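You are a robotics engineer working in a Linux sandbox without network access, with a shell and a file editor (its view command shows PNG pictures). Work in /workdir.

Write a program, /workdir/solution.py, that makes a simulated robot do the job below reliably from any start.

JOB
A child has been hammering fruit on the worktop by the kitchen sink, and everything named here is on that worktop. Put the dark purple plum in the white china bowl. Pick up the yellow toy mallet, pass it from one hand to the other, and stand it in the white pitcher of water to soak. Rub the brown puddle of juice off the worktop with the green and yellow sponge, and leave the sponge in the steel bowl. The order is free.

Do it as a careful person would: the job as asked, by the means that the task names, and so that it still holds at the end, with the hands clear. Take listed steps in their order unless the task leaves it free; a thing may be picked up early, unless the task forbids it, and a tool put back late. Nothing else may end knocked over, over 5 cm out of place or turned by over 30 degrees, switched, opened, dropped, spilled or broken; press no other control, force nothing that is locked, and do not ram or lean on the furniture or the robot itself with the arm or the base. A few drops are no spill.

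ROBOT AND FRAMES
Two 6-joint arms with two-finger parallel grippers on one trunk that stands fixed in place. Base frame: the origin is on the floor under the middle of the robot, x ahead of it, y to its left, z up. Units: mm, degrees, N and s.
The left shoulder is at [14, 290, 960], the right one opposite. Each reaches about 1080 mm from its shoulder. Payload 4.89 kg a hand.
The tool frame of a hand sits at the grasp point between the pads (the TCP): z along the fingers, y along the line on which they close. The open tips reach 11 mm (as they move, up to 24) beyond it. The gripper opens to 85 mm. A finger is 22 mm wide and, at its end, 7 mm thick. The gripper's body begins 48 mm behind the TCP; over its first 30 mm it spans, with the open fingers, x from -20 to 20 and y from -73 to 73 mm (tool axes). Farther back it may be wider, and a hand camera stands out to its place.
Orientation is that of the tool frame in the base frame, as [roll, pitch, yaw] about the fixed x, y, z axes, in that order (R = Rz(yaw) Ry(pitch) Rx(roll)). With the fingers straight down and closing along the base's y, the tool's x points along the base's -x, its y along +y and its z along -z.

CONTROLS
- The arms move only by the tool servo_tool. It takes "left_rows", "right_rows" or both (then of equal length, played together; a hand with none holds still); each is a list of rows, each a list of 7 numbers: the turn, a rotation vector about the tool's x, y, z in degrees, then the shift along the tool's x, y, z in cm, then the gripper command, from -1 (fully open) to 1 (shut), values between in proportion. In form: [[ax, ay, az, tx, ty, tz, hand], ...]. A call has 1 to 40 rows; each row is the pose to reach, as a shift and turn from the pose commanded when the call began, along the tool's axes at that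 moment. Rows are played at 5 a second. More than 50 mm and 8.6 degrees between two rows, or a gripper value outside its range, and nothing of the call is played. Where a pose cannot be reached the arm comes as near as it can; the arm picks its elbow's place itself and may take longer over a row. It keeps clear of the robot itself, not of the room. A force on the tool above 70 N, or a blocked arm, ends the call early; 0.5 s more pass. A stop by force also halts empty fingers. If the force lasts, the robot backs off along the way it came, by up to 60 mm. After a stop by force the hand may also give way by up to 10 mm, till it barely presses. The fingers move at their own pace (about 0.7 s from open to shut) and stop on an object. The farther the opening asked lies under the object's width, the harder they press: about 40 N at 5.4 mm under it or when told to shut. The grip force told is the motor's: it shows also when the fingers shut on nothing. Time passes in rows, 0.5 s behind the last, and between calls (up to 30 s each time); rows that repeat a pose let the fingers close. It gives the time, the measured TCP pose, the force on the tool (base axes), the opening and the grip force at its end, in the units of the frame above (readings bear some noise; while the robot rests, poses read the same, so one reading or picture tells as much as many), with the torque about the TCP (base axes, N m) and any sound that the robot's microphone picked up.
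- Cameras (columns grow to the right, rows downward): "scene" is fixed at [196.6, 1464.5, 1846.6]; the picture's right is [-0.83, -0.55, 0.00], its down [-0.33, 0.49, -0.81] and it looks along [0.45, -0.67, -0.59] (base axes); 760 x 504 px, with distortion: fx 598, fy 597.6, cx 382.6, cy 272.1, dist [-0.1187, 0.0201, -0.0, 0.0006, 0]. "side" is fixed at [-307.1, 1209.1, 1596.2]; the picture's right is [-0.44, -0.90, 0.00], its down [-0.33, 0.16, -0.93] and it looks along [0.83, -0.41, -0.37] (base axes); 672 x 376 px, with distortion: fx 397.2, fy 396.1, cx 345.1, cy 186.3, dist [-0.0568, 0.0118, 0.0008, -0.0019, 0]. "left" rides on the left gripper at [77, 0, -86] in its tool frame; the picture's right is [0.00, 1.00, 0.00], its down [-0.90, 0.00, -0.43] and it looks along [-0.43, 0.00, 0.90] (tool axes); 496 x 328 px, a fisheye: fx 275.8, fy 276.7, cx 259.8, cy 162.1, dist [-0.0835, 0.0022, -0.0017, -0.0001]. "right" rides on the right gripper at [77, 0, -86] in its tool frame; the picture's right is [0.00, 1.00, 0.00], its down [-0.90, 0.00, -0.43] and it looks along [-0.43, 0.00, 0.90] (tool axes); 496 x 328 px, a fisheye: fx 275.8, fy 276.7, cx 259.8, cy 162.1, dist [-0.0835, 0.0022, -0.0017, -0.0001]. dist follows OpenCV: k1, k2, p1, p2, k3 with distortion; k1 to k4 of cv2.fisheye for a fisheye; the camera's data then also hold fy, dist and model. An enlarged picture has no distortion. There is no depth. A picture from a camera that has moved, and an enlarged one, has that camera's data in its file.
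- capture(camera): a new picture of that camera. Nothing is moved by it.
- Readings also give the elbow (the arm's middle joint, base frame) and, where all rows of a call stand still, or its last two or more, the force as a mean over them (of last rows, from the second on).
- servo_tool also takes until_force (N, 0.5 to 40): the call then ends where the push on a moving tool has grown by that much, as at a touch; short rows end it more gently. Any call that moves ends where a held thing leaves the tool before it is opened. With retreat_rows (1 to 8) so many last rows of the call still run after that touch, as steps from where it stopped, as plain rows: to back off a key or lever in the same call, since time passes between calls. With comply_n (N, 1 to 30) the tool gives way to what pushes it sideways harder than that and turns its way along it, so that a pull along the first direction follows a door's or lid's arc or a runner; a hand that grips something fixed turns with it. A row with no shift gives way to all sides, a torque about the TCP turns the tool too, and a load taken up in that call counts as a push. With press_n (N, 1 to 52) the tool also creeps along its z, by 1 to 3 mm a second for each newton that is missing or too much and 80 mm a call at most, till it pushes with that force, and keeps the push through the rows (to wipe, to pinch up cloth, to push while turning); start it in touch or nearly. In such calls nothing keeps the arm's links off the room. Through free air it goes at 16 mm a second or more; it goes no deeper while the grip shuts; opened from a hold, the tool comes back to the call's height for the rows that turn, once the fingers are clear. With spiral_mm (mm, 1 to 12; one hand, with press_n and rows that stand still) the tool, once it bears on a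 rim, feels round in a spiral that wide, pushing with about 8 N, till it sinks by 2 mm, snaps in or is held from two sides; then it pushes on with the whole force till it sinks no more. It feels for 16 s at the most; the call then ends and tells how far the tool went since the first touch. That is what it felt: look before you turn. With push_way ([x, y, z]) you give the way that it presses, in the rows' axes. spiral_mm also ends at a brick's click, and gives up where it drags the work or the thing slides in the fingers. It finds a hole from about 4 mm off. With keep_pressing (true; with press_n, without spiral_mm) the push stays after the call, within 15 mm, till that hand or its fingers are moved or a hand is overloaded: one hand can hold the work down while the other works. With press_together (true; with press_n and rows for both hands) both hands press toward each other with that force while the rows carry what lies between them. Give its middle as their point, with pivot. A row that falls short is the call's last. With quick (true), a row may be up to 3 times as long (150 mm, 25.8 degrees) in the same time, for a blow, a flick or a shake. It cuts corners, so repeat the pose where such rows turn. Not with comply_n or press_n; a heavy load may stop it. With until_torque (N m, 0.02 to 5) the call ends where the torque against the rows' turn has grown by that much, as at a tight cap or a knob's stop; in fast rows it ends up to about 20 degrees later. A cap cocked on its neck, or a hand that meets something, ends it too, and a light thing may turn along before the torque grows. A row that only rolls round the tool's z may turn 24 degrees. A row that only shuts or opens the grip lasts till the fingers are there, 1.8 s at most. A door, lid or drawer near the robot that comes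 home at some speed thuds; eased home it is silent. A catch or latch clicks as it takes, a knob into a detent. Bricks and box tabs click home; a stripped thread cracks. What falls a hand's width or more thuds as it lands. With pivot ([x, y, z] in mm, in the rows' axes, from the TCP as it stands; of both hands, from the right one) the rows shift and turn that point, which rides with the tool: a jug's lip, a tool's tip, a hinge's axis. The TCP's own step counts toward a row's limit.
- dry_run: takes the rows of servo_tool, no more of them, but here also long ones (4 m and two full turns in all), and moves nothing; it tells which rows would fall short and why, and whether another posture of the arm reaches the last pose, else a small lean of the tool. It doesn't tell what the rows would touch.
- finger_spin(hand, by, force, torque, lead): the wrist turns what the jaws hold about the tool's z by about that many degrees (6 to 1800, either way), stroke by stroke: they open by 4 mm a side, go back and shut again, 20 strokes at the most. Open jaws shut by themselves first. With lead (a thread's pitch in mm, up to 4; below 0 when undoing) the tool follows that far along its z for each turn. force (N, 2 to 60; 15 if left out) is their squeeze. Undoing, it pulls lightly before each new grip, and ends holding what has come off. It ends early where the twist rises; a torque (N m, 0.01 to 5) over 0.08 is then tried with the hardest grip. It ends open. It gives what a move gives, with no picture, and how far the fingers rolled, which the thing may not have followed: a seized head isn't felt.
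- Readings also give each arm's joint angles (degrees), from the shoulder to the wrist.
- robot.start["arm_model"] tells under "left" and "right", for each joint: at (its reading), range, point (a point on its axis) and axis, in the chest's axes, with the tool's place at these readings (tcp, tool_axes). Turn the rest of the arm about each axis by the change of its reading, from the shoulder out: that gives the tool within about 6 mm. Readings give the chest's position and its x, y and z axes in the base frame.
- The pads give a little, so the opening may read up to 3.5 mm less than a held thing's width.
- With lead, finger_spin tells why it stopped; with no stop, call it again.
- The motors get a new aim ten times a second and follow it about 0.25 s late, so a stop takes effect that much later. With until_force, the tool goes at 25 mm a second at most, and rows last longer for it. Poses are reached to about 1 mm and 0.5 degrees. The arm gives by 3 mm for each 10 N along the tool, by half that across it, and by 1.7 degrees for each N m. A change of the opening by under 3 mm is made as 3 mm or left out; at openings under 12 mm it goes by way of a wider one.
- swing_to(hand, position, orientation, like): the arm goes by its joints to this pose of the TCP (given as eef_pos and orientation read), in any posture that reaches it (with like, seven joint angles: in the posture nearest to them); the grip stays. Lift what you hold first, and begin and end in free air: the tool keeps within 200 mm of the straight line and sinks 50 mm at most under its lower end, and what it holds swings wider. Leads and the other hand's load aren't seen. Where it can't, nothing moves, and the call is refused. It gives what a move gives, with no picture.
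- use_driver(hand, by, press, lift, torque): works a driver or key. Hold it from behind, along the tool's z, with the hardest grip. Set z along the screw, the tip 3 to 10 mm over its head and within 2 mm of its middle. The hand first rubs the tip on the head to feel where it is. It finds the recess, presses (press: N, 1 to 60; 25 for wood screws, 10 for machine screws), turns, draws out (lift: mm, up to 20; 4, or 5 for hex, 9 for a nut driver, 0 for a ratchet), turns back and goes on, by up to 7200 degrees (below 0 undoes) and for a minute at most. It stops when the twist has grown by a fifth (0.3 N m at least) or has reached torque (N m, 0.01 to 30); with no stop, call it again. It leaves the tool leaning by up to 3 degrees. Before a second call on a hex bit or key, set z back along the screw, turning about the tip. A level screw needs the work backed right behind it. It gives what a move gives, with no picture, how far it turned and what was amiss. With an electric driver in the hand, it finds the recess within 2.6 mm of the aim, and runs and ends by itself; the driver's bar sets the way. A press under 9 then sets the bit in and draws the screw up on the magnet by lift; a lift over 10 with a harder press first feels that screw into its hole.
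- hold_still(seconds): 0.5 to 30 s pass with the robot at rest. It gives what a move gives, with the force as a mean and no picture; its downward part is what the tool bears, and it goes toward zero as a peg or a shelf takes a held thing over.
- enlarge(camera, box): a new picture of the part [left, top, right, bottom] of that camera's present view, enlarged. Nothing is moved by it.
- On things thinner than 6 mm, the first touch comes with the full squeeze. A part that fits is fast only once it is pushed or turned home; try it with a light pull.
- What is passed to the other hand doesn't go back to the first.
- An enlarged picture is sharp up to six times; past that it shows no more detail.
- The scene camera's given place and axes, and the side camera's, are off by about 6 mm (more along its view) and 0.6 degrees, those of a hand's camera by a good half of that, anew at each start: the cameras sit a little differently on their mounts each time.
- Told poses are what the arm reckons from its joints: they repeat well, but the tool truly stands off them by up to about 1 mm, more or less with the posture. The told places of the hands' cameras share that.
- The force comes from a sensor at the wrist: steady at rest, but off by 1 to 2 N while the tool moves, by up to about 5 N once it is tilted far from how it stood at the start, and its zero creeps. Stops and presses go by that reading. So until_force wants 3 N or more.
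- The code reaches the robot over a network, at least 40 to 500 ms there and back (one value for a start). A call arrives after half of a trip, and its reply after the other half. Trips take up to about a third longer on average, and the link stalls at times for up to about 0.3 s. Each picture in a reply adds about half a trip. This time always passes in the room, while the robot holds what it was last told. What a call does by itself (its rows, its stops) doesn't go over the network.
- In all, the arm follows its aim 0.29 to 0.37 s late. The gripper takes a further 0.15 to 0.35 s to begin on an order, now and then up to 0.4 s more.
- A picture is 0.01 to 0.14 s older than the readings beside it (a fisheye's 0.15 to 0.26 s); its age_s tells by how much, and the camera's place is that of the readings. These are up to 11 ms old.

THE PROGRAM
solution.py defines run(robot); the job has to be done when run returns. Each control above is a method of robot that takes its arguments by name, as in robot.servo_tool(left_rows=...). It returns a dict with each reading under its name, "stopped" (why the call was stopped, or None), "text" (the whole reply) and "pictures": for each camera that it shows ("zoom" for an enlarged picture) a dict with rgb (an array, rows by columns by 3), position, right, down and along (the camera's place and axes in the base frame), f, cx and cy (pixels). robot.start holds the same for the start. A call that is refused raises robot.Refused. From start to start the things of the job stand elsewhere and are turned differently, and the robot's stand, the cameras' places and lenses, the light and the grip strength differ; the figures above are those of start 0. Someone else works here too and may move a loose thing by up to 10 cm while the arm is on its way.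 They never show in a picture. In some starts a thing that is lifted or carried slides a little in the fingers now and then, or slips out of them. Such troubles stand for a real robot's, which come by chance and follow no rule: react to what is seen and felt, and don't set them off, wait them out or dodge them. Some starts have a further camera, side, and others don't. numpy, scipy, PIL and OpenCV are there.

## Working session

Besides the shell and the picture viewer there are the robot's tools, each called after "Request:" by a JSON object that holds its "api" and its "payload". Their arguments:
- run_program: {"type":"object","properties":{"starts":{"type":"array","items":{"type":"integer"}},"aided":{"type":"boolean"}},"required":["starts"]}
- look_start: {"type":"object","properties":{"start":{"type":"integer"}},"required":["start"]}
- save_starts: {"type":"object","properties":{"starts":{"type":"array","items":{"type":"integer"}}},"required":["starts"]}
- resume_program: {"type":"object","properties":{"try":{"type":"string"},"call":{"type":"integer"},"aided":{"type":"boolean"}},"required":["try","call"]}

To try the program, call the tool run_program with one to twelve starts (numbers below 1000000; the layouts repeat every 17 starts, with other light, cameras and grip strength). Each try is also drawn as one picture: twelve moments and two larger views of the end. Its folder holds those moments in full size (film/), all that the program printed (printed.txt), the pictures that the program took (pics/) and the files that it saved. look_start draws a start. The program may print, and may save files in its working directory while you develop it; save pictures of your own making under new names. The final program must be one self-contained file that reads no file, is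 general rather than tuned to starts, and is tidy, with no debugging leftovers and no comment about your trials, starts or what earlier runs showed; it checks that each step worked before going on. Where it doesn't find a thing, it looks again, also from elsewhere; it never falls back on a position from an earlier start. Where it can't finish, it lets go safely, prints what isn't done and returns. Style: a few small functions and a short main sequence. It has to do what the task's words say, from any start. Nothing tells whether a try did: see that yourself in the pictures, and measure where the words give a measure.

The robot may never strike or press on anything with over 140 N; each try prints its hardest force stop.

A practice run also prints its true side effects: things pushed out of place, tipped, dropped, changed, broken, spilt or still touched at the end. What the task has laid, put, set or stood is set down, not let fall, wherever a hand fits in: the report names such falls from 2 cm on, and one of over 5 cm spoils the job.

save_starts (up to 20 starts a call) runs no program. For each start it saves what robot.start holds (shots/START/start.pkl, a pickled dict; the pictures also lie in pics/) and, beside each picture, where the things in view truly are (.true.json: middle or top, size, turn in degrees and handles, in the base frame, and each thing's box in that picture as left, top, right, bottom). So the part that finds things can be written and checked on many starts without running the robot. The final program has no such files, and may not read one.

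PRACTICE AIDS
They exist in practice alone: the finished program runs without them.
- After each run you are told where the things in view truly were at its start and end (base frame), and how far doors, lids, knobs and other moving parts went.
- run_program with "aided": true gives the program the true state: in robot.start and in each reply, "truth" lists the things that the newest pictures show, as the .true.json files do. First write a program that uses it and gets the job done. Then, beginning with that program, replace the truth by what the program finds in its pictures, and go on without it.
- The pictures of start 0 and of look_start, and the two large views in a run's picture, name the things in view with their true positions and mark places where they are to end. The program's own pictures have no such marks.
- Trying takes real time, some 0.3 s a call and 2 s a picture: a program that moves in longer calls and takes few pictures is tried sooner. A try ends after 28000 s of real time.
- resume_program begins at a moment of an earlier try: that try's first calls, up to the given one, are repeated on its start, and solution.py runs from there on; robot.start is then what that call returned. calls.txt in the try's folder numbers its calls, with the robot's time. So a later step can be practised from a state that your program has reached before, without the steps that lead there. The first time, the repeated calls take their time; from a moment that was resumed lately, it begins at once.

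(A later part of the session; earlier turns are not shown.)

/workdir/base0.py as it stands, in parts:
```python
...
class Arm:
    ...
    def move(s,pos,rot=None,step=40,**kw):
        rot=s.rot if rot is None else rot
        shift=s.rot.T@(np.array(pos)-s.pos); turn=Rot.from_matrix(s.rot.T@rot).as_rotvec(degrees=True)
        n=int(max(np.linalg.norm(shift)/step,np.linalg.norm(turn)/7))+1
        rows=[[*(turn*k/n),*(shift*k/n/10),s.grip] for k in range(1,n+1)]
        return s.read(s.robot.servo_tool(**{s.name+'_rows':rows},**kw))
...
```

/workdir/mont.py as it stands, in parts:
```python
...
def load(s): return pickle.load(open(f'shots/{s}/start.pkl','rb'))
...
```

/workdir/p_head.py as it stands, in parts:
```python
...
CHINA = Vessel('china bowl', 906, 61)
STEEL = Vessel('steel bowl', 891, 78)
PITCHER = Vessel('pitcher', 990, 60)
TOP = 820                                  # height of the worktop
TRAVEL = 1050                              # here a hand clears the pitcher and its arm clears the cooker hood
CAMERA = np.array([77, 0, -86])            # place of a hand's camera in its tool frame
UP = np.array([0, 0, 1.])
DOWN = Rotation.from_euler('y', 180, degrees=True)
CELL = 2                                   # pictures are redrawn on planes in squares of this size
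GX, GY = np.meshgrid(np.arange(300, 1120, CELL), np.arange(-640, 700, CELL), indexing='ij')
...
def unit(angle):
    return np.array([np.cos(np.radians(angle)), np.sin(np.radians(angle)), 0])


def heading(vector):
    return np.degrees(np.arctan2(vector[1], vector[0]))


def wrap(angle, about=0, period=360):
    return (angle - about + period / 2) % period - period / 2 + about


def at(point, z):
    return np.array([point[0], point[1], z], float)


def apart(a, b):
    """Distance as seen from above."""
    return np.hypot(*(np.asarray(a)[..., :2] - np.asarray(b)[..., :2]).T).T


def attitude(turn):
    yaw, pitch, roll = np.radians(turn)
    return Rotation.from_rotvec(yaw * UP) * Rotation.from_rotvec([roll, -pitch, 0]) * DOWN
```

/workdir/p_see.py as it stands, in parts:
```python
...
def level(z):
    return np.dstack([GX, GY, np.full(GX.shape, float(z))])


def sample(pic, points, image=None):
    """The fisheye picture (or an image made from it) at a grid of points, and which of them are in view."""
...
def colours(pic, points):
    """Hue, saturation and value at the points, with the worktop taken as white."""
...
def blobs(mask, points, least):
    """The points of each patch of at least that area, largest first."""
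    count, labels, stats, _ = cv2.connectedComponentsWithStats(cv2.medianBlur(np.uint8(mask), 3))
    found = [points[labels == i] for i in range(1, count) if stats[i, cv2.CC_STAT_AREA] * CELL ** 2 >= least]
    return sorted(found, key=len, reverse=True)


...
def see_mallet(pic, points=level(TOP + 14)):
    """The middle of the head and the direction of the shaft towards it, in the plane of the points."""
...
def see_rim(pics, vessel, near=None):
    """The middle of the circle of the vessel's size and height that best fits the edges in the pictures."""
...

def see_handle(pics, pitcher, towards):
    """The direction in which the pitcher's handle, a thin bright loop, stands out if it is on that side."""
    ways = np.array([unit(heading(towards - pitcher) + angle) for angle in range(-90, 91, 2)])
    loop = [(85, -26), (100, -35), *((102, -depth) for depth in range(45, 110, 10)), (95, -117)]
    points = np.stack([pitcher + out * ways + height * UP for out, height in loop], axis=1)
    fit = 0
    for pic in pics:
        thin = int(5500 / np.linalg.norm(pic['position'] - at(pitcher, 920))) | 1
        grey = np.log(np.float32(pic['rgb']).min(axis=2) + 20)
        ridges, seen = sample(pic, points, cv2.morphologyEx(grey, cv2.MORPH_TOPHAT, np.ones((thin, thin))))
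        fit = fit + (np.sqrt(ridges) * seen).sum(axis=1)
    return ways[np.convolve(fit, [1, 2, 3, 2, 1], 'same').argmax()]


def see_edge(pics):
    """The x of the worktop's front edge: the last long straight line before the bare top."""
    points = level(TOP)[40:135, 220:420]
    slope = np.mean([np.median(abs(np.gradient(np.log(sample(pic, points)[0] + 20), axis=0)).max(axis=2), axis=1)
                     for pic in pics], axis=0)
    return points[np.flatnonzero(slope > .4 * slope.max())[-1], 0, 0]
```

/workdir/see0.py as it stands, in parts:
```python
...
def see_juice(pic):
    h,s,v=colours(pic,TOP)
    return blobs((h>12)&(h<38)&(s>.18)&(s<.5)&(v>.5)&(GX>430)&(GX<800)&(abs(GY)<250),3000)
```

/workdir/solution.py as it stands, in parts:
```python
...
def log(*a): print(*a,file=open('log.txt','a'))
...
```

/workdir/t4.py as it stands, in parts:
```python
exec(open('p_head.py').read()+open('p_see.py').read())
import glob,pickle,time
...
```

View /workdir/v/a.png

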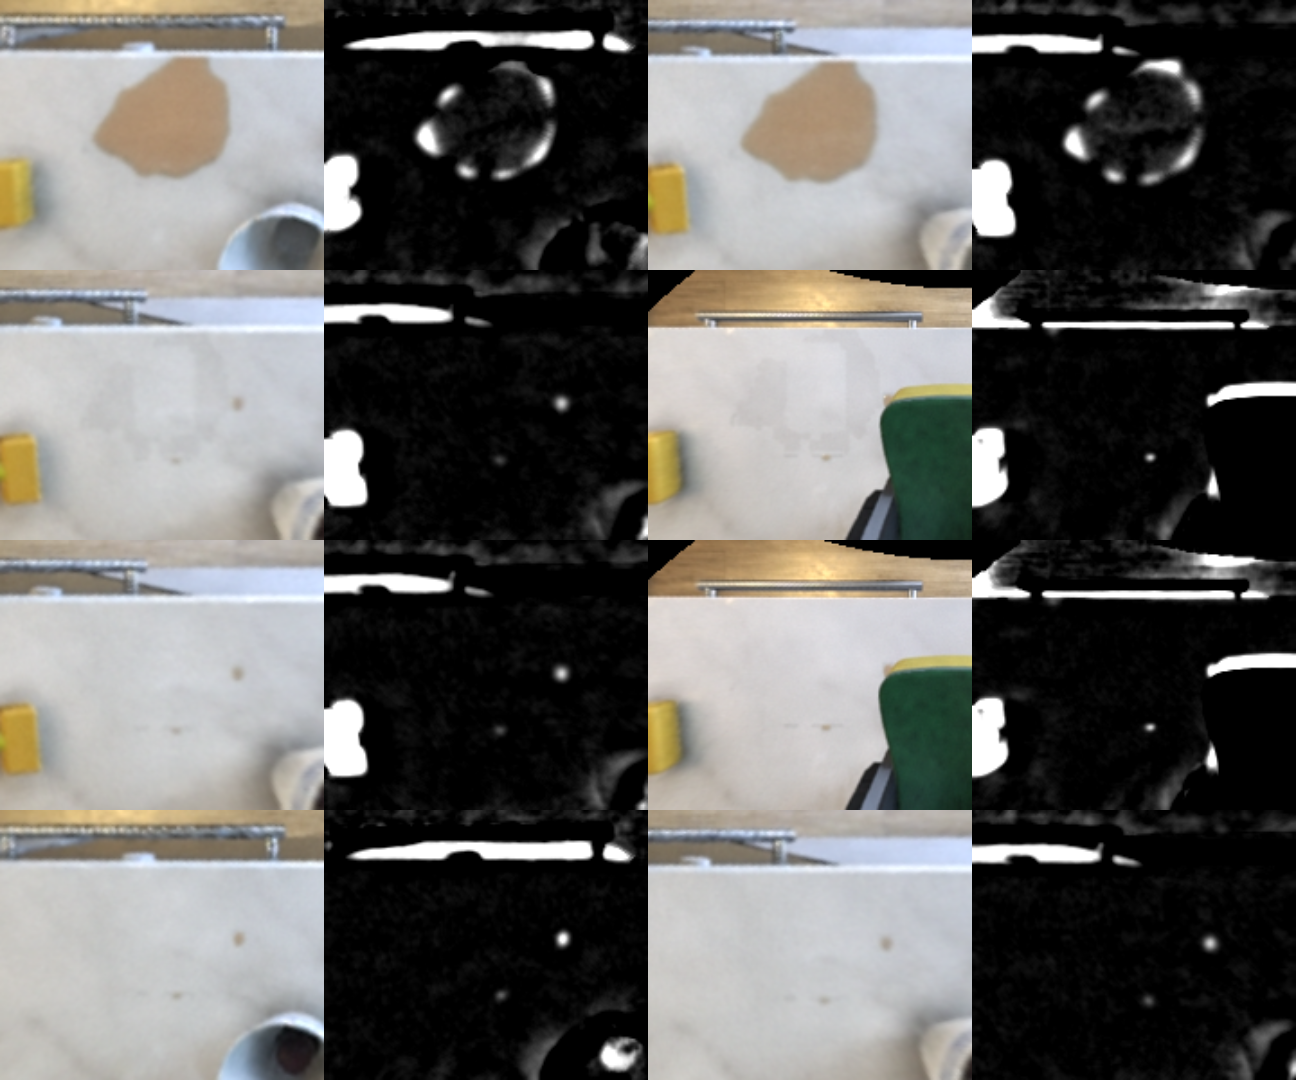

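```bash
cd /workdir && grep -m2 "stopped in" runs/008_start2/log.txt | cut -c170- ; python3 - <<'EOF'
s=open('p_see.py').read()
a=s.index('def see_handle'); b=s.index('def see_edge')
s=s[:a]+'''def see_handle(pic, pitcher):
    """The direction in which the pitcher's handle, a thin bright loop, stands out if it is on the right side."""
    ways = np.array([unit(angle) for angle in range(-190, 0, 2)])
    loop = [(85, -26), (100, -35), *((102, -depth) for depth in range(45, 110, 10)), (95, -117)]
    points = np.stack([pitcher + out * ways + height * UP for out, height in loop], axis=1)
    ridges = cv2.morphologyEx(np.log(np.float32(pic['rgb']).min(axis=2) + 20), cv2.MORPH_TOPHAT, np.ones((9, 9)))
    fit = np.sqrt(sample(pic, points, ridges)[0]).sum(axis=1)
    return ways[np.convolve(fit, [1, 2, 3, 2, 1], 'same').argmax()]


'''+s[b:]
s+='''def see_juice(pic, zone, least):
    """The brown patches within a zone of the worktop, largest first; small ones count by their contrast."""
    points = level(TOP)
    h, s, v = colours(pic, points)
    red, _, blue = cv2.split(cv2.cvtColor(cv2.merge([h, s, v]), cv2.COLOR_HSV2RGB))
    brown = cv2.GaussianBlur(np.log((red + .02) / (blue + .02)), (0, 0), .8)
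    around = (cv2.medianBlur(np.uint8(np.clip(brown * 300 + 60, 0, 255)), 31) - 60.) / 300
    yellow = cv2.dilate(np.uint8((s > .5) & (h > 36)), np.ones((13, 13))) > 0
    return blobs(((brown > .22) | (brown - around > .06)) & (v > .5) & zone & ~yellow, points, least)


def area_in(pic, colour, middle, radius):
    """How much of a colour shows within a level circle."""
    points = level(middle[2])
    return np.sum(colour(*colours(pic, points)) & (apart(points, middle) < radius)) * CELL ** 2


'''
open('p_see.py','w').write(s)
EOF
cat > p_hand.py <<'EOF'
# Moving

class Hand:
    def __init__(self, robot, side):
        self.robot, self.side = robot, side
        self.sign = 1 if side == 'left' else -1
        self.base = np.array([60, 420 * self.sign, 960])
        self.opening = 85
        self.rest = None                   # while it holds something: a pose at which that can be set down
        self.read(robot.start)

    def read(self, reply):
        self.pos = np.array(reply[self.side + '_eef_pos'])
        self.rot = Rotation.from_euler('xyz', reply[self.side + '_orientation'], degrees=True)
        self.holds = reply[self.side + '_gripper_force'] > 1.5
        fingers, joints = self.rot.apply(UP), reply[self.side + '_joint angles']
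        lean = np.cross(fingers, UP)
        lean *= np.arccos(np.clip(-fingers[2], -1, 1)) / max(np.linalg.norm(lean), 1e-9)
        yaw = heading((Rotation.from_rotvec(-lean) * self.rot * DOWN).apply([1, 0, 0]))
        self.turn = np.array([wrap(yaw, self.sign * (joints[6] - joints[0])),
                              np.degrees(lean @ unit(yaw - 90)), np.degrees(lean @ unit(yaw))])

    def look(self):
        return self.robot.capture(camera=self.side)['pictures'][self.side]

    def point(self, tip):
        return self.pos + self.rot.apply(tip)

    def play(self, poses, **options):
        """Pass through the poses; tells whether a touch, if one was asked for, ended the move."""
        for first in range(0, len(poses), 40):
            back = self.rot.inv()
            rows = [[*(back * attitude(turn)).as_rotvec(degrees=True), *back.apply(pos - self.pos) / 10,
                     1 - self.opening / 42.5] for pos, turn in poses[first:first + 40]]
            reply = self.robot.servo_tool(**{self.side + '_rows': rows}, **options)
            self.read(reply)
            if self.rest and not self.holds:
                self.rest = None
                raise Trouble(f'the {self.side} hand lost what it held')
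            if reply['stopped']:
                if 'until_force' in options and 'force' in reply['stopped']:
                    return True
                raise Trouble(reply['stopped'])
        return False

    def go(self, pos, turn=None, tip=(0, 0, 0), step=46, **options):
        """Bring a point of the tool frame smoothly to pos and come to rest; tells whether it touched on the way."""
        turn = self.turn if turn is None else np.array(turn, float)
        goal = pos - attitude(turn).apply(tip)
        rows = int(1.6 * max(np.linalg.norm(goal - self.pos) / step, np.linalg.norm(turn - self.turn) / 7.5)) + 1
        shares = [*(1 - np.cos(np.linspace(0, np.pi, rows + 1)[1:])) / 2, 1, 1]
        touched = self.play([(self.pos + (goal - self.pos) * share, self.turn + (turn - self.turn) * share)
                             for share in shares], **options)
        if not touched and np.linalg.norm(goal - self.pos) > 8:
            raise Trouble(f'the {self.side} hand cannot reach {goal.round()}')
        return touched

    def reach(self, pos, turn, **options):
        """Like go, with the fingers leaning outwards as far as the arm needs to get there."""
        lean = np.radians(np.arange(46))
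        wrist_out = np.sqrt(apart(pos, self.base) ** 2 - 134 ** 2) - 100 * np.cos(lean) - 242 * np.sin(lean)
        wrist_up = pos[2] - self.base[2] + 242 * np.cos(lean) - 100 * np.sin(lean)
        needed = np.argmin(np.maximum(np.hypot(wrist_out, wrist_up), 803))
        outwards = unit(heading(pos - self.base) - turn[0])[:2]
        extra = max(0, needed - outwards @ turn[1:]) if needed else 0
        return self.go(pos, (turn[0], *(turn[1:] + extra * outwards)), **options)

    def rise(self, z=TRAVEL):
        if self.pos[2] < z - 5:
            self.reach(at(self.pos, z), self.turn)

    def grip(self, opening, rest=None):
        """Set the fingers; with rest, they are to close on something that can be set down there."""
        self.opening, self.rest = opening, None
        self.play([(self.pos, self.turn)] * 3)
        if rest and not self.holds:
            raise Trouble(f'the {self.side} hand closed on nothing')
        self.rest = rest

    def set_down(self, pos, turn):
        self.reach(at(pos, TRAVEL), turn)
        self.reach(pos + 25 * UP, turn)
        self.reach(pos - 10 * UP, turn, until_force=3)
        self.grip(self.opening + 28)
        self.rise()

    def let_go(self):
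        """Draw back from whatever the hand is at, and set down what it holds."""
        if self.turn[1] > 60:
            self.go(self.pos - 70 * unit(self.turn[0]))
        self.rise()
        if self.rest:
            self.set_down(*self.rest)

    def park(self, x, y, z, yaw, pitch):
        """Go to a lookout (given for the left hand), rising only in front of the hood and the wall cupboards."""
        lookout, turn = np.array([x, y * self.sign, z]), (yaw * self.sign, pitch, 0)
        self.opening = 85
        if self.pos[0] > 560:
            self.go(at(lookout, TRAVEL), turn)
        if np.linalg.norm(self.pos - lookout) > 5:
            self.go(lookout, turn)


EOF
cat > p_job.py <<'EOF'
# The job

LOOKOUTS = [(480, 260, 1310, -18, 5), (500, 140, 1260, 0, 14), (480, 440, 1310, -10, 5)]
HAND_SHAPE = [((0, 50, -35), 22), ((0, -50, -35), 22), ((0, 0, -100), 45), (CAMERA, 22)]


class Kitchen:
    """The two hands, what their cameras last saw, and how far the job has come."""

    def __init__(self, robot):
        self.left, self.right = Hand(robot, 'left'), Hand(robot, 'right')
        self.rims = {}
        self.handle = self.edge = self.puddle = None
        self.wiped = self.clean = self.passed = False

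    def survey(self, see, name, vessel):
        """Find a thing and the vessel it belongs in, from one pair of lookouts after the other."""
        for lookout in LOOKOUTS:
            for hand in (self.left, self.right):
                hand.park(*lookout)
            pics = [self.left.look(), self.right.look()]
            self.rims = {each: rim for each in (CHINA, STEEL, PITCHER) if (rim := see_rim(pics, each)) is not None}
            self.handle = see_handle(pics[1], self.rims[PITCHER]) if PITCHER in self.rims else None
            self.edge = see_edge(pics)
            if self.puddle is None:
                zone = (GX > self.edge) & (GX < self.edge + 450) & (abs(GY) < 350)
                self.puddle = next((patch for pic in pics for patch in see_juice(pic, zone, 4000)), None)
            seen = see(pics[0]) or see(pics[1])
            if seen and vessel in self.rims:
                return seen
        raise Trouble(f'the {vessel.name if seen else name} was not found')

    def refind(self, vessel, pic):
        """Update where a vessel stands; tells how far off it was."""
        before, rim = self.rims[vessel], see_rim([pic], vessel, self.rims[vessel])
        if rim is None:
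            raise Trouble(f'the {vessel.name} is not where it was')
        self.rims[vessel] = rim
        return apart(before, rim)

    def room(self, grasp):
        """How far the open hand stays from the vessels at this grasp, counted up to a finger's width."""
        circles = [(rim, vessel.radius) for vessel, rim in self.rims.items()]
        if self.handle is not None:
            circles += [(self.rims[PITCHER] + out * self.handle, 8) for out in (75, 100)]
        return min(18, *(apart(grasp[0] + attitude(grasp[1]).apply(part), middle) - size - radius
                         for part, size in HAND_SHAPE for middle, radius in circles))


def pick(kitchen, hand, see, grasps, seen, opening, squeeze):
    """Come down on a thing, looking again on the way and following if it has moved, and grip it."""
    hand.opening = opening
    hand.go(at(hand.pos, TRAVEL))
    grasp, turn = max(grasps(*seen), key=kitchen.room)
    z = TRAVEL
    for _ in range(6):
        hand.reach(at(grasp + .35 * (seen[0] - grasp), z), turn)
        before, seen = seen, see(hand.look())
        if not seen:
            raise Trouble('it is not where it was')
        if z < TRAVEL and apart(seen[0], before[0]) < 10:
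            break
        grasp, turn = max(grasps(*seen), key=kitchen.room)
        hand.rise()
        if z == TRAVEL and apart(seen[0], before[0]) < 25:
            hand.reach(at(grasp + .35 * (seen[0] - grasp), z), turn)
            z = TOP + 130
        else:
            z = TRAVEL
    else:
        raise Trouble('it does not stay in one place')
    grasp = grasp + seen[0] - before[0]
    hand.reach(at(grasp, TOP + 70), turn)
    if hand.reach(grasp, turn, until_force=4) and hand.pos[2] > grasp[2] + 4:
        raise Trouble('the fingers met something on the way down')
    hand.grip(squeeze, rest=(hand.pos, hand.turn))


def hover(kitchen, vessel):
    """Bring the left hand over the middle of a bowl; gives its turn and its picture there."""
    hand = kitchen.left
    for _ in range(4):
        turn = (heading(kitchen.rims[vessel] - hand.base), 0, 0)
        if apart(hand.pos, kitchen.rims[vessel]) > 3 or hand.pos[2] < TRAVEL - 5:
            hand.reach(at(kitchen.rims[vessel], TRAVEL), turn)
        pic = hand.look()
        if kitchen.refind(vessel, pic) < 20:
            return turn, pic
    raise Trouble(f'the {vessel.name} does not stay in one place')


def put_in(kitchen, vessel, lowest, opening):
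    """Lower what the left hand holds into a bowl, till it touches or the fingers go no deeper, and let go."""
    hand = kitchen.left
    turn, _ = hover(kitchen, vessel)
    rim = kitchen.rims[vessel]
    hand.reach(rim + 45 * UP, turn)
    if hand.reach(at(rim, lowest), turn, until_force=3):
        if hand.pos[2] > vessel.rim - 6:
            raise Trouble(f'the way into the {vessel.name} was blocked')
        hand.go(hand.pos + 4 * UP)
    hand.grip(opening)
    hand.reach(at(rim, TRAVEL), turn)


def put_plum(kitchen):
    def grasps(middle, _):
        return [(at(middle, TOP + 30), (yaw, 0, 0)) for yaw in (0, 30, -30, 60, -60, 90, -90)]

    pick(kitchen, kitchen.left, see_plum, grasps, kitchen.survey(see_plum, 'plum', CHINA), opening=70, squeeze=38)
    kitchen.left.rise(TOP + 140)
    put_in(kitchen, CHINA, lowest=TOP + 58, opening=45)


def plum_is_in(kitchen):
    _, pic = hover(kitchen, CHINA)
    return area_in(pic, is_plum, at(kitchen.rims[CHINA], TOP + 28), 30) > 400


def pick_sponge(kitchen, hand, seen):
    def grasps(middle, angle):
        ahead = heading(middle - hand.base) + 11 * hand.sign
        yaws = [yaw for yaw in wrap(angle, ahead, 180) + np.array([0, 180, -180]) if abs(yaw - ahead) < 140]
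        return [(at(middle + shift * unit(yaw), TOP + 30), (yaw, pitch, 0))
                for shift, pitch in ((0, 0), (-30, 25), (28, 0)) for yaw in yaws]

    pick(kitchen, hand, see_sponge, grasps, seen, opening=78, squeeze=46)


def scrub(kitchen, juice, margins):
    """Rub to and fro over the juice, once for each margin that the sponge is to pass beyond it."""
    hand, path = kitchen.left, []
    middle = (juice.min(axis=0) + juice.max(axis=0)) / 2
    for margin in margins:
        x, y, _ = np.maximum(np.ptp(juice, axis=0) / 2 + margin - [45, 30, 0], [0, 20, 0])
        lanes = np.linspace(x, -x, 1 + int(np.ceil(x / 22)))
        for i, lane in enumerate(lanes if not path or path[-1][0] > middle[0] else lanes[::-1]):
            for end in (-y, y) if not path or path[-1][1] < middle[1] else (y, -y):
                corner = at([max(middle[0] + lane, kitchen.edge + 15), middle[1] + end], TOP + 30)
                path += [*np.linspace(path[-1], corner, int(apart(path[-1], corner) / 15) + 2)[1:]] if path else [corner]
    for vessel, rim in kitchen.rims.items():
        path = [spot + max(0, vessel.radius + 55 - apart(spot, rim)) * unit(heading(spot - rim)) for spot in path]
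    hand.reach(at(path[0], hand.pos[2]), (0, 0, 0))
    hand.go(path[0] + 25 * UP)
    hand.go(path[0] - 10 * UP, until_force=3)
    for first in range(0, len(path), 40):
        hand.play([(at(spot, hand.pos[2]), (0, 0, 0)) for spot in path[first:first + 40]], press_n=6)
    hand.go(at(hand.pos, TRAVEL))


def wipe(kitchen):
    """Scrub the puddle, then whatever the right camera still sees of it."""
    juice, margins = kitchen.puddle, (8, 24)
    low, high = juice.min(axis=0) - 50, juice.max(axis=0) + 50
    zone = (GX > max(low[0], kitchen.edge + 6)) & (GX < high[0]) & (GY > low[1]) & (GY < high[1])
    for vessel, rim in kitchen.rims.items():
        zone &= apart(level(TOP), rim) > vessel.radius + 10
    for _ in range(4):
        scrub(kitchen, juice, margins)
        kitchen.left.go(np.array([juice[:, 0].mean(), high[1] + 40, TRAVEL]))
        spots = see_juice(kitchen.right.look(), zone, 16)
        kitchen.clean = not spots
        if kitchen.clean:
            break
        juice, margins = np.vstack(spots), (20, 20)
    kitchen.wiped = True


def use_sponge(kitchen):
    """Only the right hand reaches the sponge and only the left the steel bowl, so it changes hands on the puddle."""
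    left, right = kitchen.left, kitchen.right
    seen = kitchen.survey(see_sponge, 'sponge', STEEL)
    if kitchen.puddle is None:
        raise Trouble('the puddle was not found')
    if apart(seen[0], left.base) > 800:
        pick_sponge(kitchen, right, seen)
        turn = (0, *right.turn[1:])
        seen = at(kitchen.puddle.mean(axis=0), TOP + 32), 0
        right.rise()
        right.set_down(seen[0], turn)
        right.park(*LOOKOUTS[0])
    pick_sponge(kitchen, left, seen)
    if not kitchen.wiped:
        left.rise(TOP + 60 if apart(left.pos, kitchen.puddle.mean(axis=0)) < 60 else TRAVEL)
        wipe(kitchen)
    left.rise()
    put_in(kitchen, STEEL, lowest=TOP + 38, opening=68)


def sponge_is_in(kitchen):
    return kitchen.wiped and area_in(hover(kitchen, STEEL)[1], is_scourer, at(kitchen.rims[STEEL], TOP + 52), 60) > 1500


def pick_mallet(kitchen, hand, seen, distance, pitch):
    """Grip the shaft at that distance from the head, with the hand's camera on the side of the head."""
    def grasps(head, way):
        grasp = at(head - distance * way, TOP + 27)
        ahead = heading(grasp - hand.base) + 11 * hand.sign
        return [(grasp, (np.clip(wrap(heading(-way), ahead), ahead - 168, ahead + 168), pitch, 0))]

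    pick(kitchen, hand, see_mallet, grasps, seen, opening=60, squeeze=14)


def hang(hand, pic):
    """From the other hand's picture: the held mallet's head in the tool frame, and the pitch that puts it upright."""
    x, z = np.meshgrid(np.arange(-250, 360, CELL), np.arange(-200, 300, CELL))
    seen = see_mallet(pic, hand.pos + np.dstack([x, 0 * x, z]) @ hand.rot.as_matrix().T)
    if not seen:
        raise Trouble(f'the mallet is not seen in the {hand.side} hand')
    back = hand.rot.inv()
    return back.apply(seen[0] - hand.pos), 90 - heading(back.apply(seen[1])[::2])


def hand_over(kitchen):
    """The right hand holds the mallet upright, head down, and the left takes the shaft above it."""
    left, right = kitchen.left, kitchen.right
    right.rise()
    right.go(np.array([590, -150, TRAVEL]), (30, 0, 0))
    right.go(np.array([590, -100, 1120]), (30, 90, 0))
    left.go(at(right.pos - 240 * unit(-45), 1300), (-45, 50, 0))
    head, pitch = hang(right, left.look())
    if abs(pitch - 90) > 5:
        right.go(right.pos, (30, pitch, 0))
        head, pitch = hang(right, left.look())
    distance = max(240, np.linalg.norm(head) + 115)
    if distance > 285 or abs(pitch - right.turn[1]) > 8:
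        raise Trouble('the mallet has slid too far in the fingers')
    grasp = right.point(head) - distance * right.rot.apply(unit(90 - pitch)[[0, 2, 1]])
    left.go(grasp, (-45, 72, 0), tip=(0, 0, 70))
    if left.go(grasp, tip=(0, 0, 4), until_force=5):
        raise Trouble('the left hand met the mallet too early')
    left.grip(14, rest=(np.array([kitchen.edge + 70, -80, TOP + 32]), (-90, -18, 0)))
    right.grip(70)
    kitchen.passed = True
    right.go(right.pos - 130 * unit(30))
    return left.rot.inv().apply(grasp - distance * UP - left.pos)


def watch_pitcher(kitchen):
    """A picture of the pitcher from the right hand, taken across the line from the left shoulder."""
    rim = kitchen.rims[PITCHER]
    yaw = heading(rim - kitchen.left.base) + 90
    kitchen.right.opening = 85
    kitchen.right.go(rim - 300 * unit(yaw) + 180 * UP, (yaw, 46, 0), tip=CAMERA)
    pic = kitchen.right.look()
    kitchen.refind(PITCHER, pic)
    return pic


def stand_mallet(kitchen, head):
    """Line the head up over the pitcher and lower it. It floats, so it is leant towards the hand and eased onto the rim."""
    left, pitch, short = kitchen.left, 72, 140
    for _ in range(6):
        yaw = heading(kitchen.rims[PITCHER] - left.base)
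        left.go(kitchen.rims[PITCHER] + 45 * UP - short * unit(yaw), (yaw, pitch, 0), tip=head)
        head, pitch = hang(left, watch_pitcher(kitchen))
        rim, short = kitchen.rims[PITCHER], 0
        if apart(left.point(head), rim) < 10:
            left.go(rim + 35 * UP, (yaw, pitch, 0), tip=head)
            left.go(at(rim, TOP + 55), tip=head, until_force=5)
            if left.point(head)[2] < TOP + 90:
                break
            left.go(at(left.point(head), PITCHER.rim + 45), tip=head)
    else:
        raise Trouble('the mallet did not go into the pitcher')
    left.go(left.point(head) + 3 * unit(yaw), (yaw, pitch + 12, 0), tip=head, step=15)
    left.grip(34)
    left.go(left.pos - 80 * unit(yaw), step=14)
    left.opening = 70
    left.go(left.pos - 100 * unit(yaw))


def soak_mallet(kitchen):
    left = kitchen.left
    seen = kitchen.survey(see_mallet, 'mallet', PITCHER)
    if kitchen.passed:
        pick_mallet(kitchen, left, seen, distance=195, pitch=-18)
        left.rise(TRAVEL + 60)
        left.go(np.array([560, 60, 1200]), (-35, 30, 0))
        head = 195 * unit(18)[[0, 2, 1]]
    else:
        pick_mallet(kitchen, kitchen.right, seen, distance=100, pitch=0)
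        head = hand_over(kitchen)
    stand_mallet(kitchen, head)


def mallet_is_in(kitchen):
    return kitchen.passed and area_in(watch_pitcher(kitchen), is_shaft, kitchen.rims[PITCHER], PITCHER.radius) > 500


def carry_out(kitchen, step, check, troubles):
    """Repeat a step till its result is seen; gives None, or else the last thing that went wrong."""
    why = 'the result was not seen'
    for _ in range(5):
        try:
            step(kitchen)
        except troubles as trouble:
            why = trouble
        try:
            for hand in (kitchen.left, kitchen.right):
                hand.let_go()
            if check(kitchen):
                return None
        except troubles as trouble:
            why = trouble
    return why


def run(robot):
    kitchen, troubles = Kitchen(robot), (Trouble, robot.Refused)
    for words, step, check in (('plum in the china bowl', put_plum, plum_is_in),
                               ('sponge used and left in the steel bowl', use_sponge, sponge_is_in),
                               ('mallet handed over and stood in the pitcher', soak_mallet, mallet_is_in)):
        why = carry_out(kitchen, step, check, troubles)
        if why:
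            print(f'Not done: {words} ({why})')
    if not kitchen.clean:
        print('Not done: juice rubbed off the worktop')
    for hand in (kitchen.left, kitchen.right):
        try:
            hand.let_go()
            hand.park(*LOOKOUTS[0])
        except troubles as trouble:
            print(f'Not done: {hand.side} hand drawn clear ({trouble})')
EOF
cat > devwrap.py <<'EOF'


# ---- dev only
import pickle as _pk, functools as _ft, traceback as _tb
np.set_printoptions(precision=1, suppress=True, linewidth=220)
def _log(*a): print(*a, file=open('log.txt', 'a'))
_pics = []
class _Proxy:
    def __init__(s, r): s.r, s.start, s.Refused, s.n = r, r.start, r.Refused, 0
    def capture(s, **k):
        r = s.r.capture(**k); s.n += 1; _pics.append(r['pictures'][k['camera']]); _pk.dump(_pics, open('pics.pkl', 'wb'))
        _log(f'  #{s.n} pic {len(_pics)-1}', k['camera'], {t['name'][-6:]: t['centre'] for t in r.get('truth', []) if t['name'] in ('plum', 'sponge', 'toy mallet', 'sugar bowl', 'steel bowl', 'white pitcher')} or ''); return r
    def servo_tool(s, **k):
        r = s.r.servo_tool(**k); s.n += 1; d = 'left' if 'left_rows' in k else 'right'
        _log(f"#{s.n} {r['time']:.1f} {d[0].upper()} n{len(k[d+'_rows'])}", *[f'{a}={b}' for a, b in k.items() if 'rows' not in a], np.round(r[d+'_eef_pos']).astype(int), 'o', np.round(r[d+'_orientation']).astype(int), 'F', np.array(r[d+'_ft_force']), 'gap', r[d+'_finger_gap'], 'gf', r[d+'_gripper_force'], r['stopped'] or '', r.get('sound') or r.get('sounds') or ''); return r
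def _wrap(name, show=lambda r: r):
    f = globals()[name]
    @_ft.wraps(f)
    def g(*a, **k):
        r = f(*a, **k); _log('    ', name, *[x.name for x in a if isinstance(x, Vessel)], show(r)); return r
    globals()[name] = g
for _n in ('see_plum', 'see_sponge', 'see_mallet', 'see_rim', 'see_edge', 'area_in', 'hang'): _wrap(_n)
_wrap('see_handle', lambda r: round(heading(r)))
_wrap('see_juice', lambda r: [(len(b) * 4, b.min(0)[:2], b.max(0)[:2]) for b in r])
class Trouble(Exception):
    def __init__(s, m): super().__init__(m); _log('!!! TROUBLE', m); print('trouble:', m[:150])
_run = run
def run(robot):
    try: _run(_Proxy(robot))
    except Exception: _log(_tb.format_exc()); raise
EOF
cat > build.sh <<'EOF'
#!/bin/bash
# ./build.sh dev | final
cd /workdir; cat p_head.py p_see.py p_hand.py p_job.py > final.py
if [ "$1" = dev ]; then cat final.py devwrap.py $2 > solution.py; else cp final.py solution.py; fi
python3 -c "import solution" && wc -l final.py
EOF
chmod +x build.sh; ./build.sh dev
python3 - <<'EOF'
import sys; sys.path.insert(0,'/workdir')
from final import *
import pickle
class R: start=pickle.load(open('shots/0/start.pkl','rb'))
h=Hand(R,'left'); print(h.turn)
for t in [(30,90,0),(-45,72,3),(100,20,-10),(-120,-18,5)]:
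    r=dict(R.start); r['left_orientation']=attitude(t).as_euler('xyz',degrees=True); h.read(r); print(t,h.turn.round(2), attitude(t).apply(UP).round(2))
print(apart(level(820),[1,2,3]).shape, apart([0,0,0],[3,4,1]))
EOF
```

```text
.8, 8.4] stopped in row 3 (left hand): the force on the tool changed by as much as was asked; the commanded pose now lies on the row's line, as far along as the tool got
 8.4] stopped in row 3 (left hand): the force on the tool changed by as much as was asked; the commanded pose now lies on the row's line, as far along as the tool got
620 final.py
[0. 0. 0.]
(30, 90, 0) [30. 90.  0.] [ 0.87  0.5  -0.  ]
(-45, 72, 3) [-45.  72.   3.] [ 0.7  -0.64 -0.31]
(100, 20, -10) [100.  20. -10.] [ 0.11  0.36 -0.92]
(-120, -18, 5) [-120.  -18.    5.] [ 0.23  0.22 -0.95]
(410, 670) 5.0<sys>:0: UserWarning: Gimbal lock detected. Setting third angle to zero since it is not possible to uniquely determine all angles.
```

Request:
{"api": "run_program", "payload": {"starts": [23,26,25,33], "aided": true}}

```text
start 23: the program ran to its end; ended at 458 s after 201 calls; force stops 0; side effects: none; picture: runs/010_start23/film.png
truly, at the start (base frame, mm): plum middle [647.0, -10.0, 840.0], turned 112.0 degrees; sugar bowl middle [682.0, 123.0, 863.0], turned -95.0 degrees; toy mallet middle [585.0, -219.0, 832.0], turned 78.0 degrees; white pitcher middle [931.0, -75.0, 905.0], turned 88.0 degrees; appliance stand middle [820.0, 1085.0, 1087.0], turned -90.0 degrees; sponge middle [914.0, -213.0, 836.0]; steel bowl middle [890.0, 130.0, 856.0], turned -90.0 degrees
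truly, at the end (base frame, mm): plum middle [694.0, 127.0, 844.0], turned 60.0 degrees; sugar bowl middle [682.0, 123.0, 863.0], turned -95.0 degrees; toy mallet middle [580.0, -241.0, 836.0], turned 77.0 degrees; white pitcher middle [931.0, -75.0, 905.0], turned 88.0 degrees; appliance stand middle [820.0, 1085.0, 1087.0], turned -90.0 degrees; sponge middle [890.0, 129.0, 858.0]; steel bowl middle [890.0, 130.0, 856.0], turned -90.0 degrees
truly, parts that move: dishwasher program dial turns from 0 (shut) to 240 (open) degrees: 0 at the start, 0 to 0 on the way, 0 at the end; hob left ring key slides from 0 (shut) to 2 (open) mm: -0 at the start, -0 to -0 on the way, -0 at the end; hob left minus key slides from 0 (shut) to 2 (open) mm: -0 at the start, -0 to -0 on the way, -0 at the end; hob left plus key slides from 0 (shut) to 2 (open) mm: -0 at the start, -0 to -0 on the way, -0 at the end; dishwasher door turns from 0 (shut) to 88 (open) degrees: -0 at the start, -0 to -0 on the way, -0 at the end; tap lever turns from 0 (shut) to 40 (open) degrees: 0 at the start, 0 to 0 on the way, 0 at the end; tap spout turns from 0 (shut) to 60 (open) degrees: 0 at the start, 0 to 0 on the way, 0 at the end; dishwasher power button slides from 0 (shut) to 2 (open) mm: -0 at the start, -0 to -0 on the way, -0 at the end
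trouble: the left hand closed on nothing
trouble: the plum was not found
trouble: the mallet is not seen in the right hand
trouble: the mallet is not seen in the right hand
trouble: the mallet is not seen in the right hand
trouble: the mallet is not seen in the right hand
trouble: the mallet is not seen in the right hand
Not done: mallet handed over and stood in the pitcher (the mallet is not seen in the right hand)

start 26: the program ran to its end; ended at 490 s after 190 calls; force stops 0; side effects: none; picture: runs/010_start26/film.png
truly, at the start (base frame, mm): plum middle [472.0, 462.0, 840.0], turned -68.0 degrees; sugar bowl middle [654.0, 195.0, 863.0], turned -39.0 degrees; toy mallet middle [602.0, -220.0, 832.0], turned -1.0 degrees; white pitcher middle [832.0, -20.0, 905.0], turned 83.0 degrees; appliance stand middle [770.0, 1185.0, 1087.0], turned -90.0 degrees; sponge middle [825.0, -165.0, 836.0]; steel bowl middle [842.0, 254.0, 856.0], turned 91.0 degrees
truly, at the end (base frame, mm): plum middle [655.0, 197.0, 844.0], turned -87.0 degrees; sugar bowl middle [654.0, 195.0, 863.0], turned -39.0 degrees; toy mallet middle [531.0, -244.0, 832.0], turned 0.0 degrees; white pitcher middle [832.0, -20.0, 905.0], turned 83.0 degrees; appliance stand middle [770.0, 1185.0, 1087.0], turned -90.0 degrees; sponge middle [844.0, 252.0, 858.0]; steel bowl middle [842.0, 254.0, 856.0], turned 91.0 degrees
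truly, parts that move: cooker hood grease tray slides from 0 (shut) to 85 (open) mm: 0 at the start, 0 to 0 on the way, 0 at the end; sink cupboard right door turns from 0 (shut) to 100 (open) degrees: 0 at the start, 0 to 0 on the way, 0 at the end; dishwasher program dial turns from 0 (shut) to 240 (open) degrees: 0 at the start, 0 to 0 on the way, 0 at the end; hob left ring key slides from 0 (shut) to 2 (open) mm: -0 at the start, -0 to -0 on the way, -0 at the end; hob left minus key slides from 0 (shut) to 2 (open) mm: -0 at the start, -0 to -0 on the way, -0 at the end; hob left plus key slides from 0 (shut) to 2 (open) mm: -0 at the start, -0 to -0 on the way, -0 at the end; dishwasher door turns from 0 (shut) to 88 (open) degrees: -0 at the start, -0 to -0 on the way, -0 at the end; tap lever turns from 0 (shut) to 40 (open) degrees: 0 at the start, 0 to 0 on the way, 0 at the end
trouble: the right hand closed on nothing
trouble: the mallet is not seen in the right hand
trouble: the mallet is not seen in the right hand
trouble: the mallet is not seen in the right hand
trouble: the mallet is not seen in the right hand
Not done: mallet handed over and stood in the pitcher (the mallet is not seen in the right hand)

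start 25: the program ran to its end; ended at 399 s after 161 calls; force stops 0; side effects: none; picture: runs/010_start25/film.png
truly, at the start (base frame, mm): plum middle [506.0, 281.0, 840.0], turned 154.0 degrees; sugar bowl middle [675.0, 187.0, 863.0], turned 96.0 degrees; toy mallet middle [556.0, -228.0, 832.0], turned -29.0 degrees; white pitcher middle [734.0, -25.0, 905.0], turned 162.0 degrees; appliance stand middle [820.0, 1135.0, 1087.0], turned -90.0 degrees; sponge middle [845.0, -179.0, 836.0]; steel bowl middle [867.0, 195.0, 856.0], turned 175.0 degrees
truly, at the end (base frame, mm): plum middle [678.0, 191.0, 844.0], turned 136.0 degrees; sugar bowl middle [675.0, 187.0, 863.0], turned 96.0 degrees; toy mallet middle [660.0, 27.0, 1019.0], turned 145.0 degrees; white pitcher middle [734.0, -25.0, 905.0], turned 162.0 degrees; appliance stand middle [820.0, 1135.0, 1087.0], turned -90.0 degrees; sponge middle [868.0, 193.0, 859.0]; steel bowl middle [867.0, 195.0, 856.0], turned 175.0 degrees
truly, parts that move: dishwasher program dial turns from 0 (shut) to 240 (open) degrees: 0 at the start, 0 to 0 on the way, 0 at the end; sink cupboard right door turns from 0 (shut) to 100 (open) degrees: 0 at the start, 0 to 0 on the way, 0 at the end; hob left ring key slides from 0 (shut) to 2 (open) mm: -0 at the start, -0 to -0 on the way, -0 at the end; hob left minus key slides from 0 (shut) to 2 (open) mm: -0 at the start, -0 to -0 on the way, -0 at the end; hob left plus key slides from 0 (shut) to 2 (open) mm: -0 at the start, -0 to -0 on the way, -0 at the end; dishwasher door turns from 0 (shut) to 88 (open) degrees: -0 at the start, -0 to -0 on the way, -0 at the end; tap spout turns from 0 (shut) to 60 (open) degrees: 0 at the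 start, 0 to 0 on the way, 0 at the end; tap lever turns from 0 (shut) to 40 (open) degrees: 0 at the start, 0 to 0 on the way, 0 at the end
trouble: the mallet is not seen in the right hand
trouble: the right hand lost what it held
trouble: the right hand lost what it held
trouble: the left hand cannot reach [ 406.  194. 1113.]
Not done: left hand drawn clear (the left hand cannot reach [ 406.  194. 1113.])

start 33: the program ran to its end; ended at 402 s after 171 calls; force stops 0; side effects: sponge on the floor; sponge was dropped, not set down; picture: runs/010_start33/film.png
truly, at the start (base frame, mm): plum middle [590.0, 253.0, 840.0], turned 5.0 degrees; sugar bowl middle [730.0, 100.0, 863.0], turned -102.0 degrees; toy mallet middle [602.0, -242.0, 832.0], turned 15.0 degrees; white pitcher middle [880.0, -87.0, 905.0], turned 26.0 degrees; appliance stand middle [870.0, 1085.0, 1087.0], turned -90.0 degrees; sponge middle [907.0, -227.0, 836.0]; steel bowl middle [986.0, 109.0, 856.0], turned 83.0 degrees
truly, at the end (base frame, mm): plum middle [723.0, 89.0, 843.0], turned -31.0 degrees; sugar bowl middle [730.0, 100.0, 863.0], turned -102.0 degrees; toy mallet middle [846.0, -39.0, 1021.0], turned 75.0 degrees; white pitcher middle [880.0, -87.0, 905.0], turned 26.0 degrees; appliance stand middle [870.0, 1085.0, 1087.0], turned -90.0 degrees; sponge middle [459.0, 81.0, 16.0]; steel bowl middle [987.0, 109.0, 856.0], turned 83.0 degrees
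truly, parts that move: dishwasher program dial turns from 0 (shut) to 240 (open) degrees: 0 at the start, 0 to 0 on the way, 0 at the end; sink cupboard right door turns from 0 (shut) to 100 (open) degrees: 0 at the start, 0 to 0 on the way, 0 at the end; hob left ring key slides from 0 (shut) to 2 (open) mm: -0 at the start, -0 to -0 on the way, -0 at the end; hob left minus key slides from 0 (shut) to 2 (open) mm: -0 at the start, -0 to -0 on the way, -0 at the end; hob left plus key slides from 0 (shut) to 2 (open) mm: -0 at the start, -0 to -0 on the way, -0 at the end; dishwasher door turns from 0 (shut) to 88 (open) degrees: -0 at the start, -0 to -0 on the way, -0 at the end; tap lever turns from 0 (shut) to 40 (open) degrees: 0 at the start, 0 to 0 on the way, 0 at the end; tap spout turns from 0 (shut) to 60 (open) degrees: 0 at the start, 0 to 0 on the way, 0 at the end
trouble: the sponge was not found
trouble: the sponge was not found
trouble: the sponge was not found
trouble: the sponge was not found
Not done: sponge used and left in the steel bowl (row 1 steps farther than a row can; nothing moved)
```

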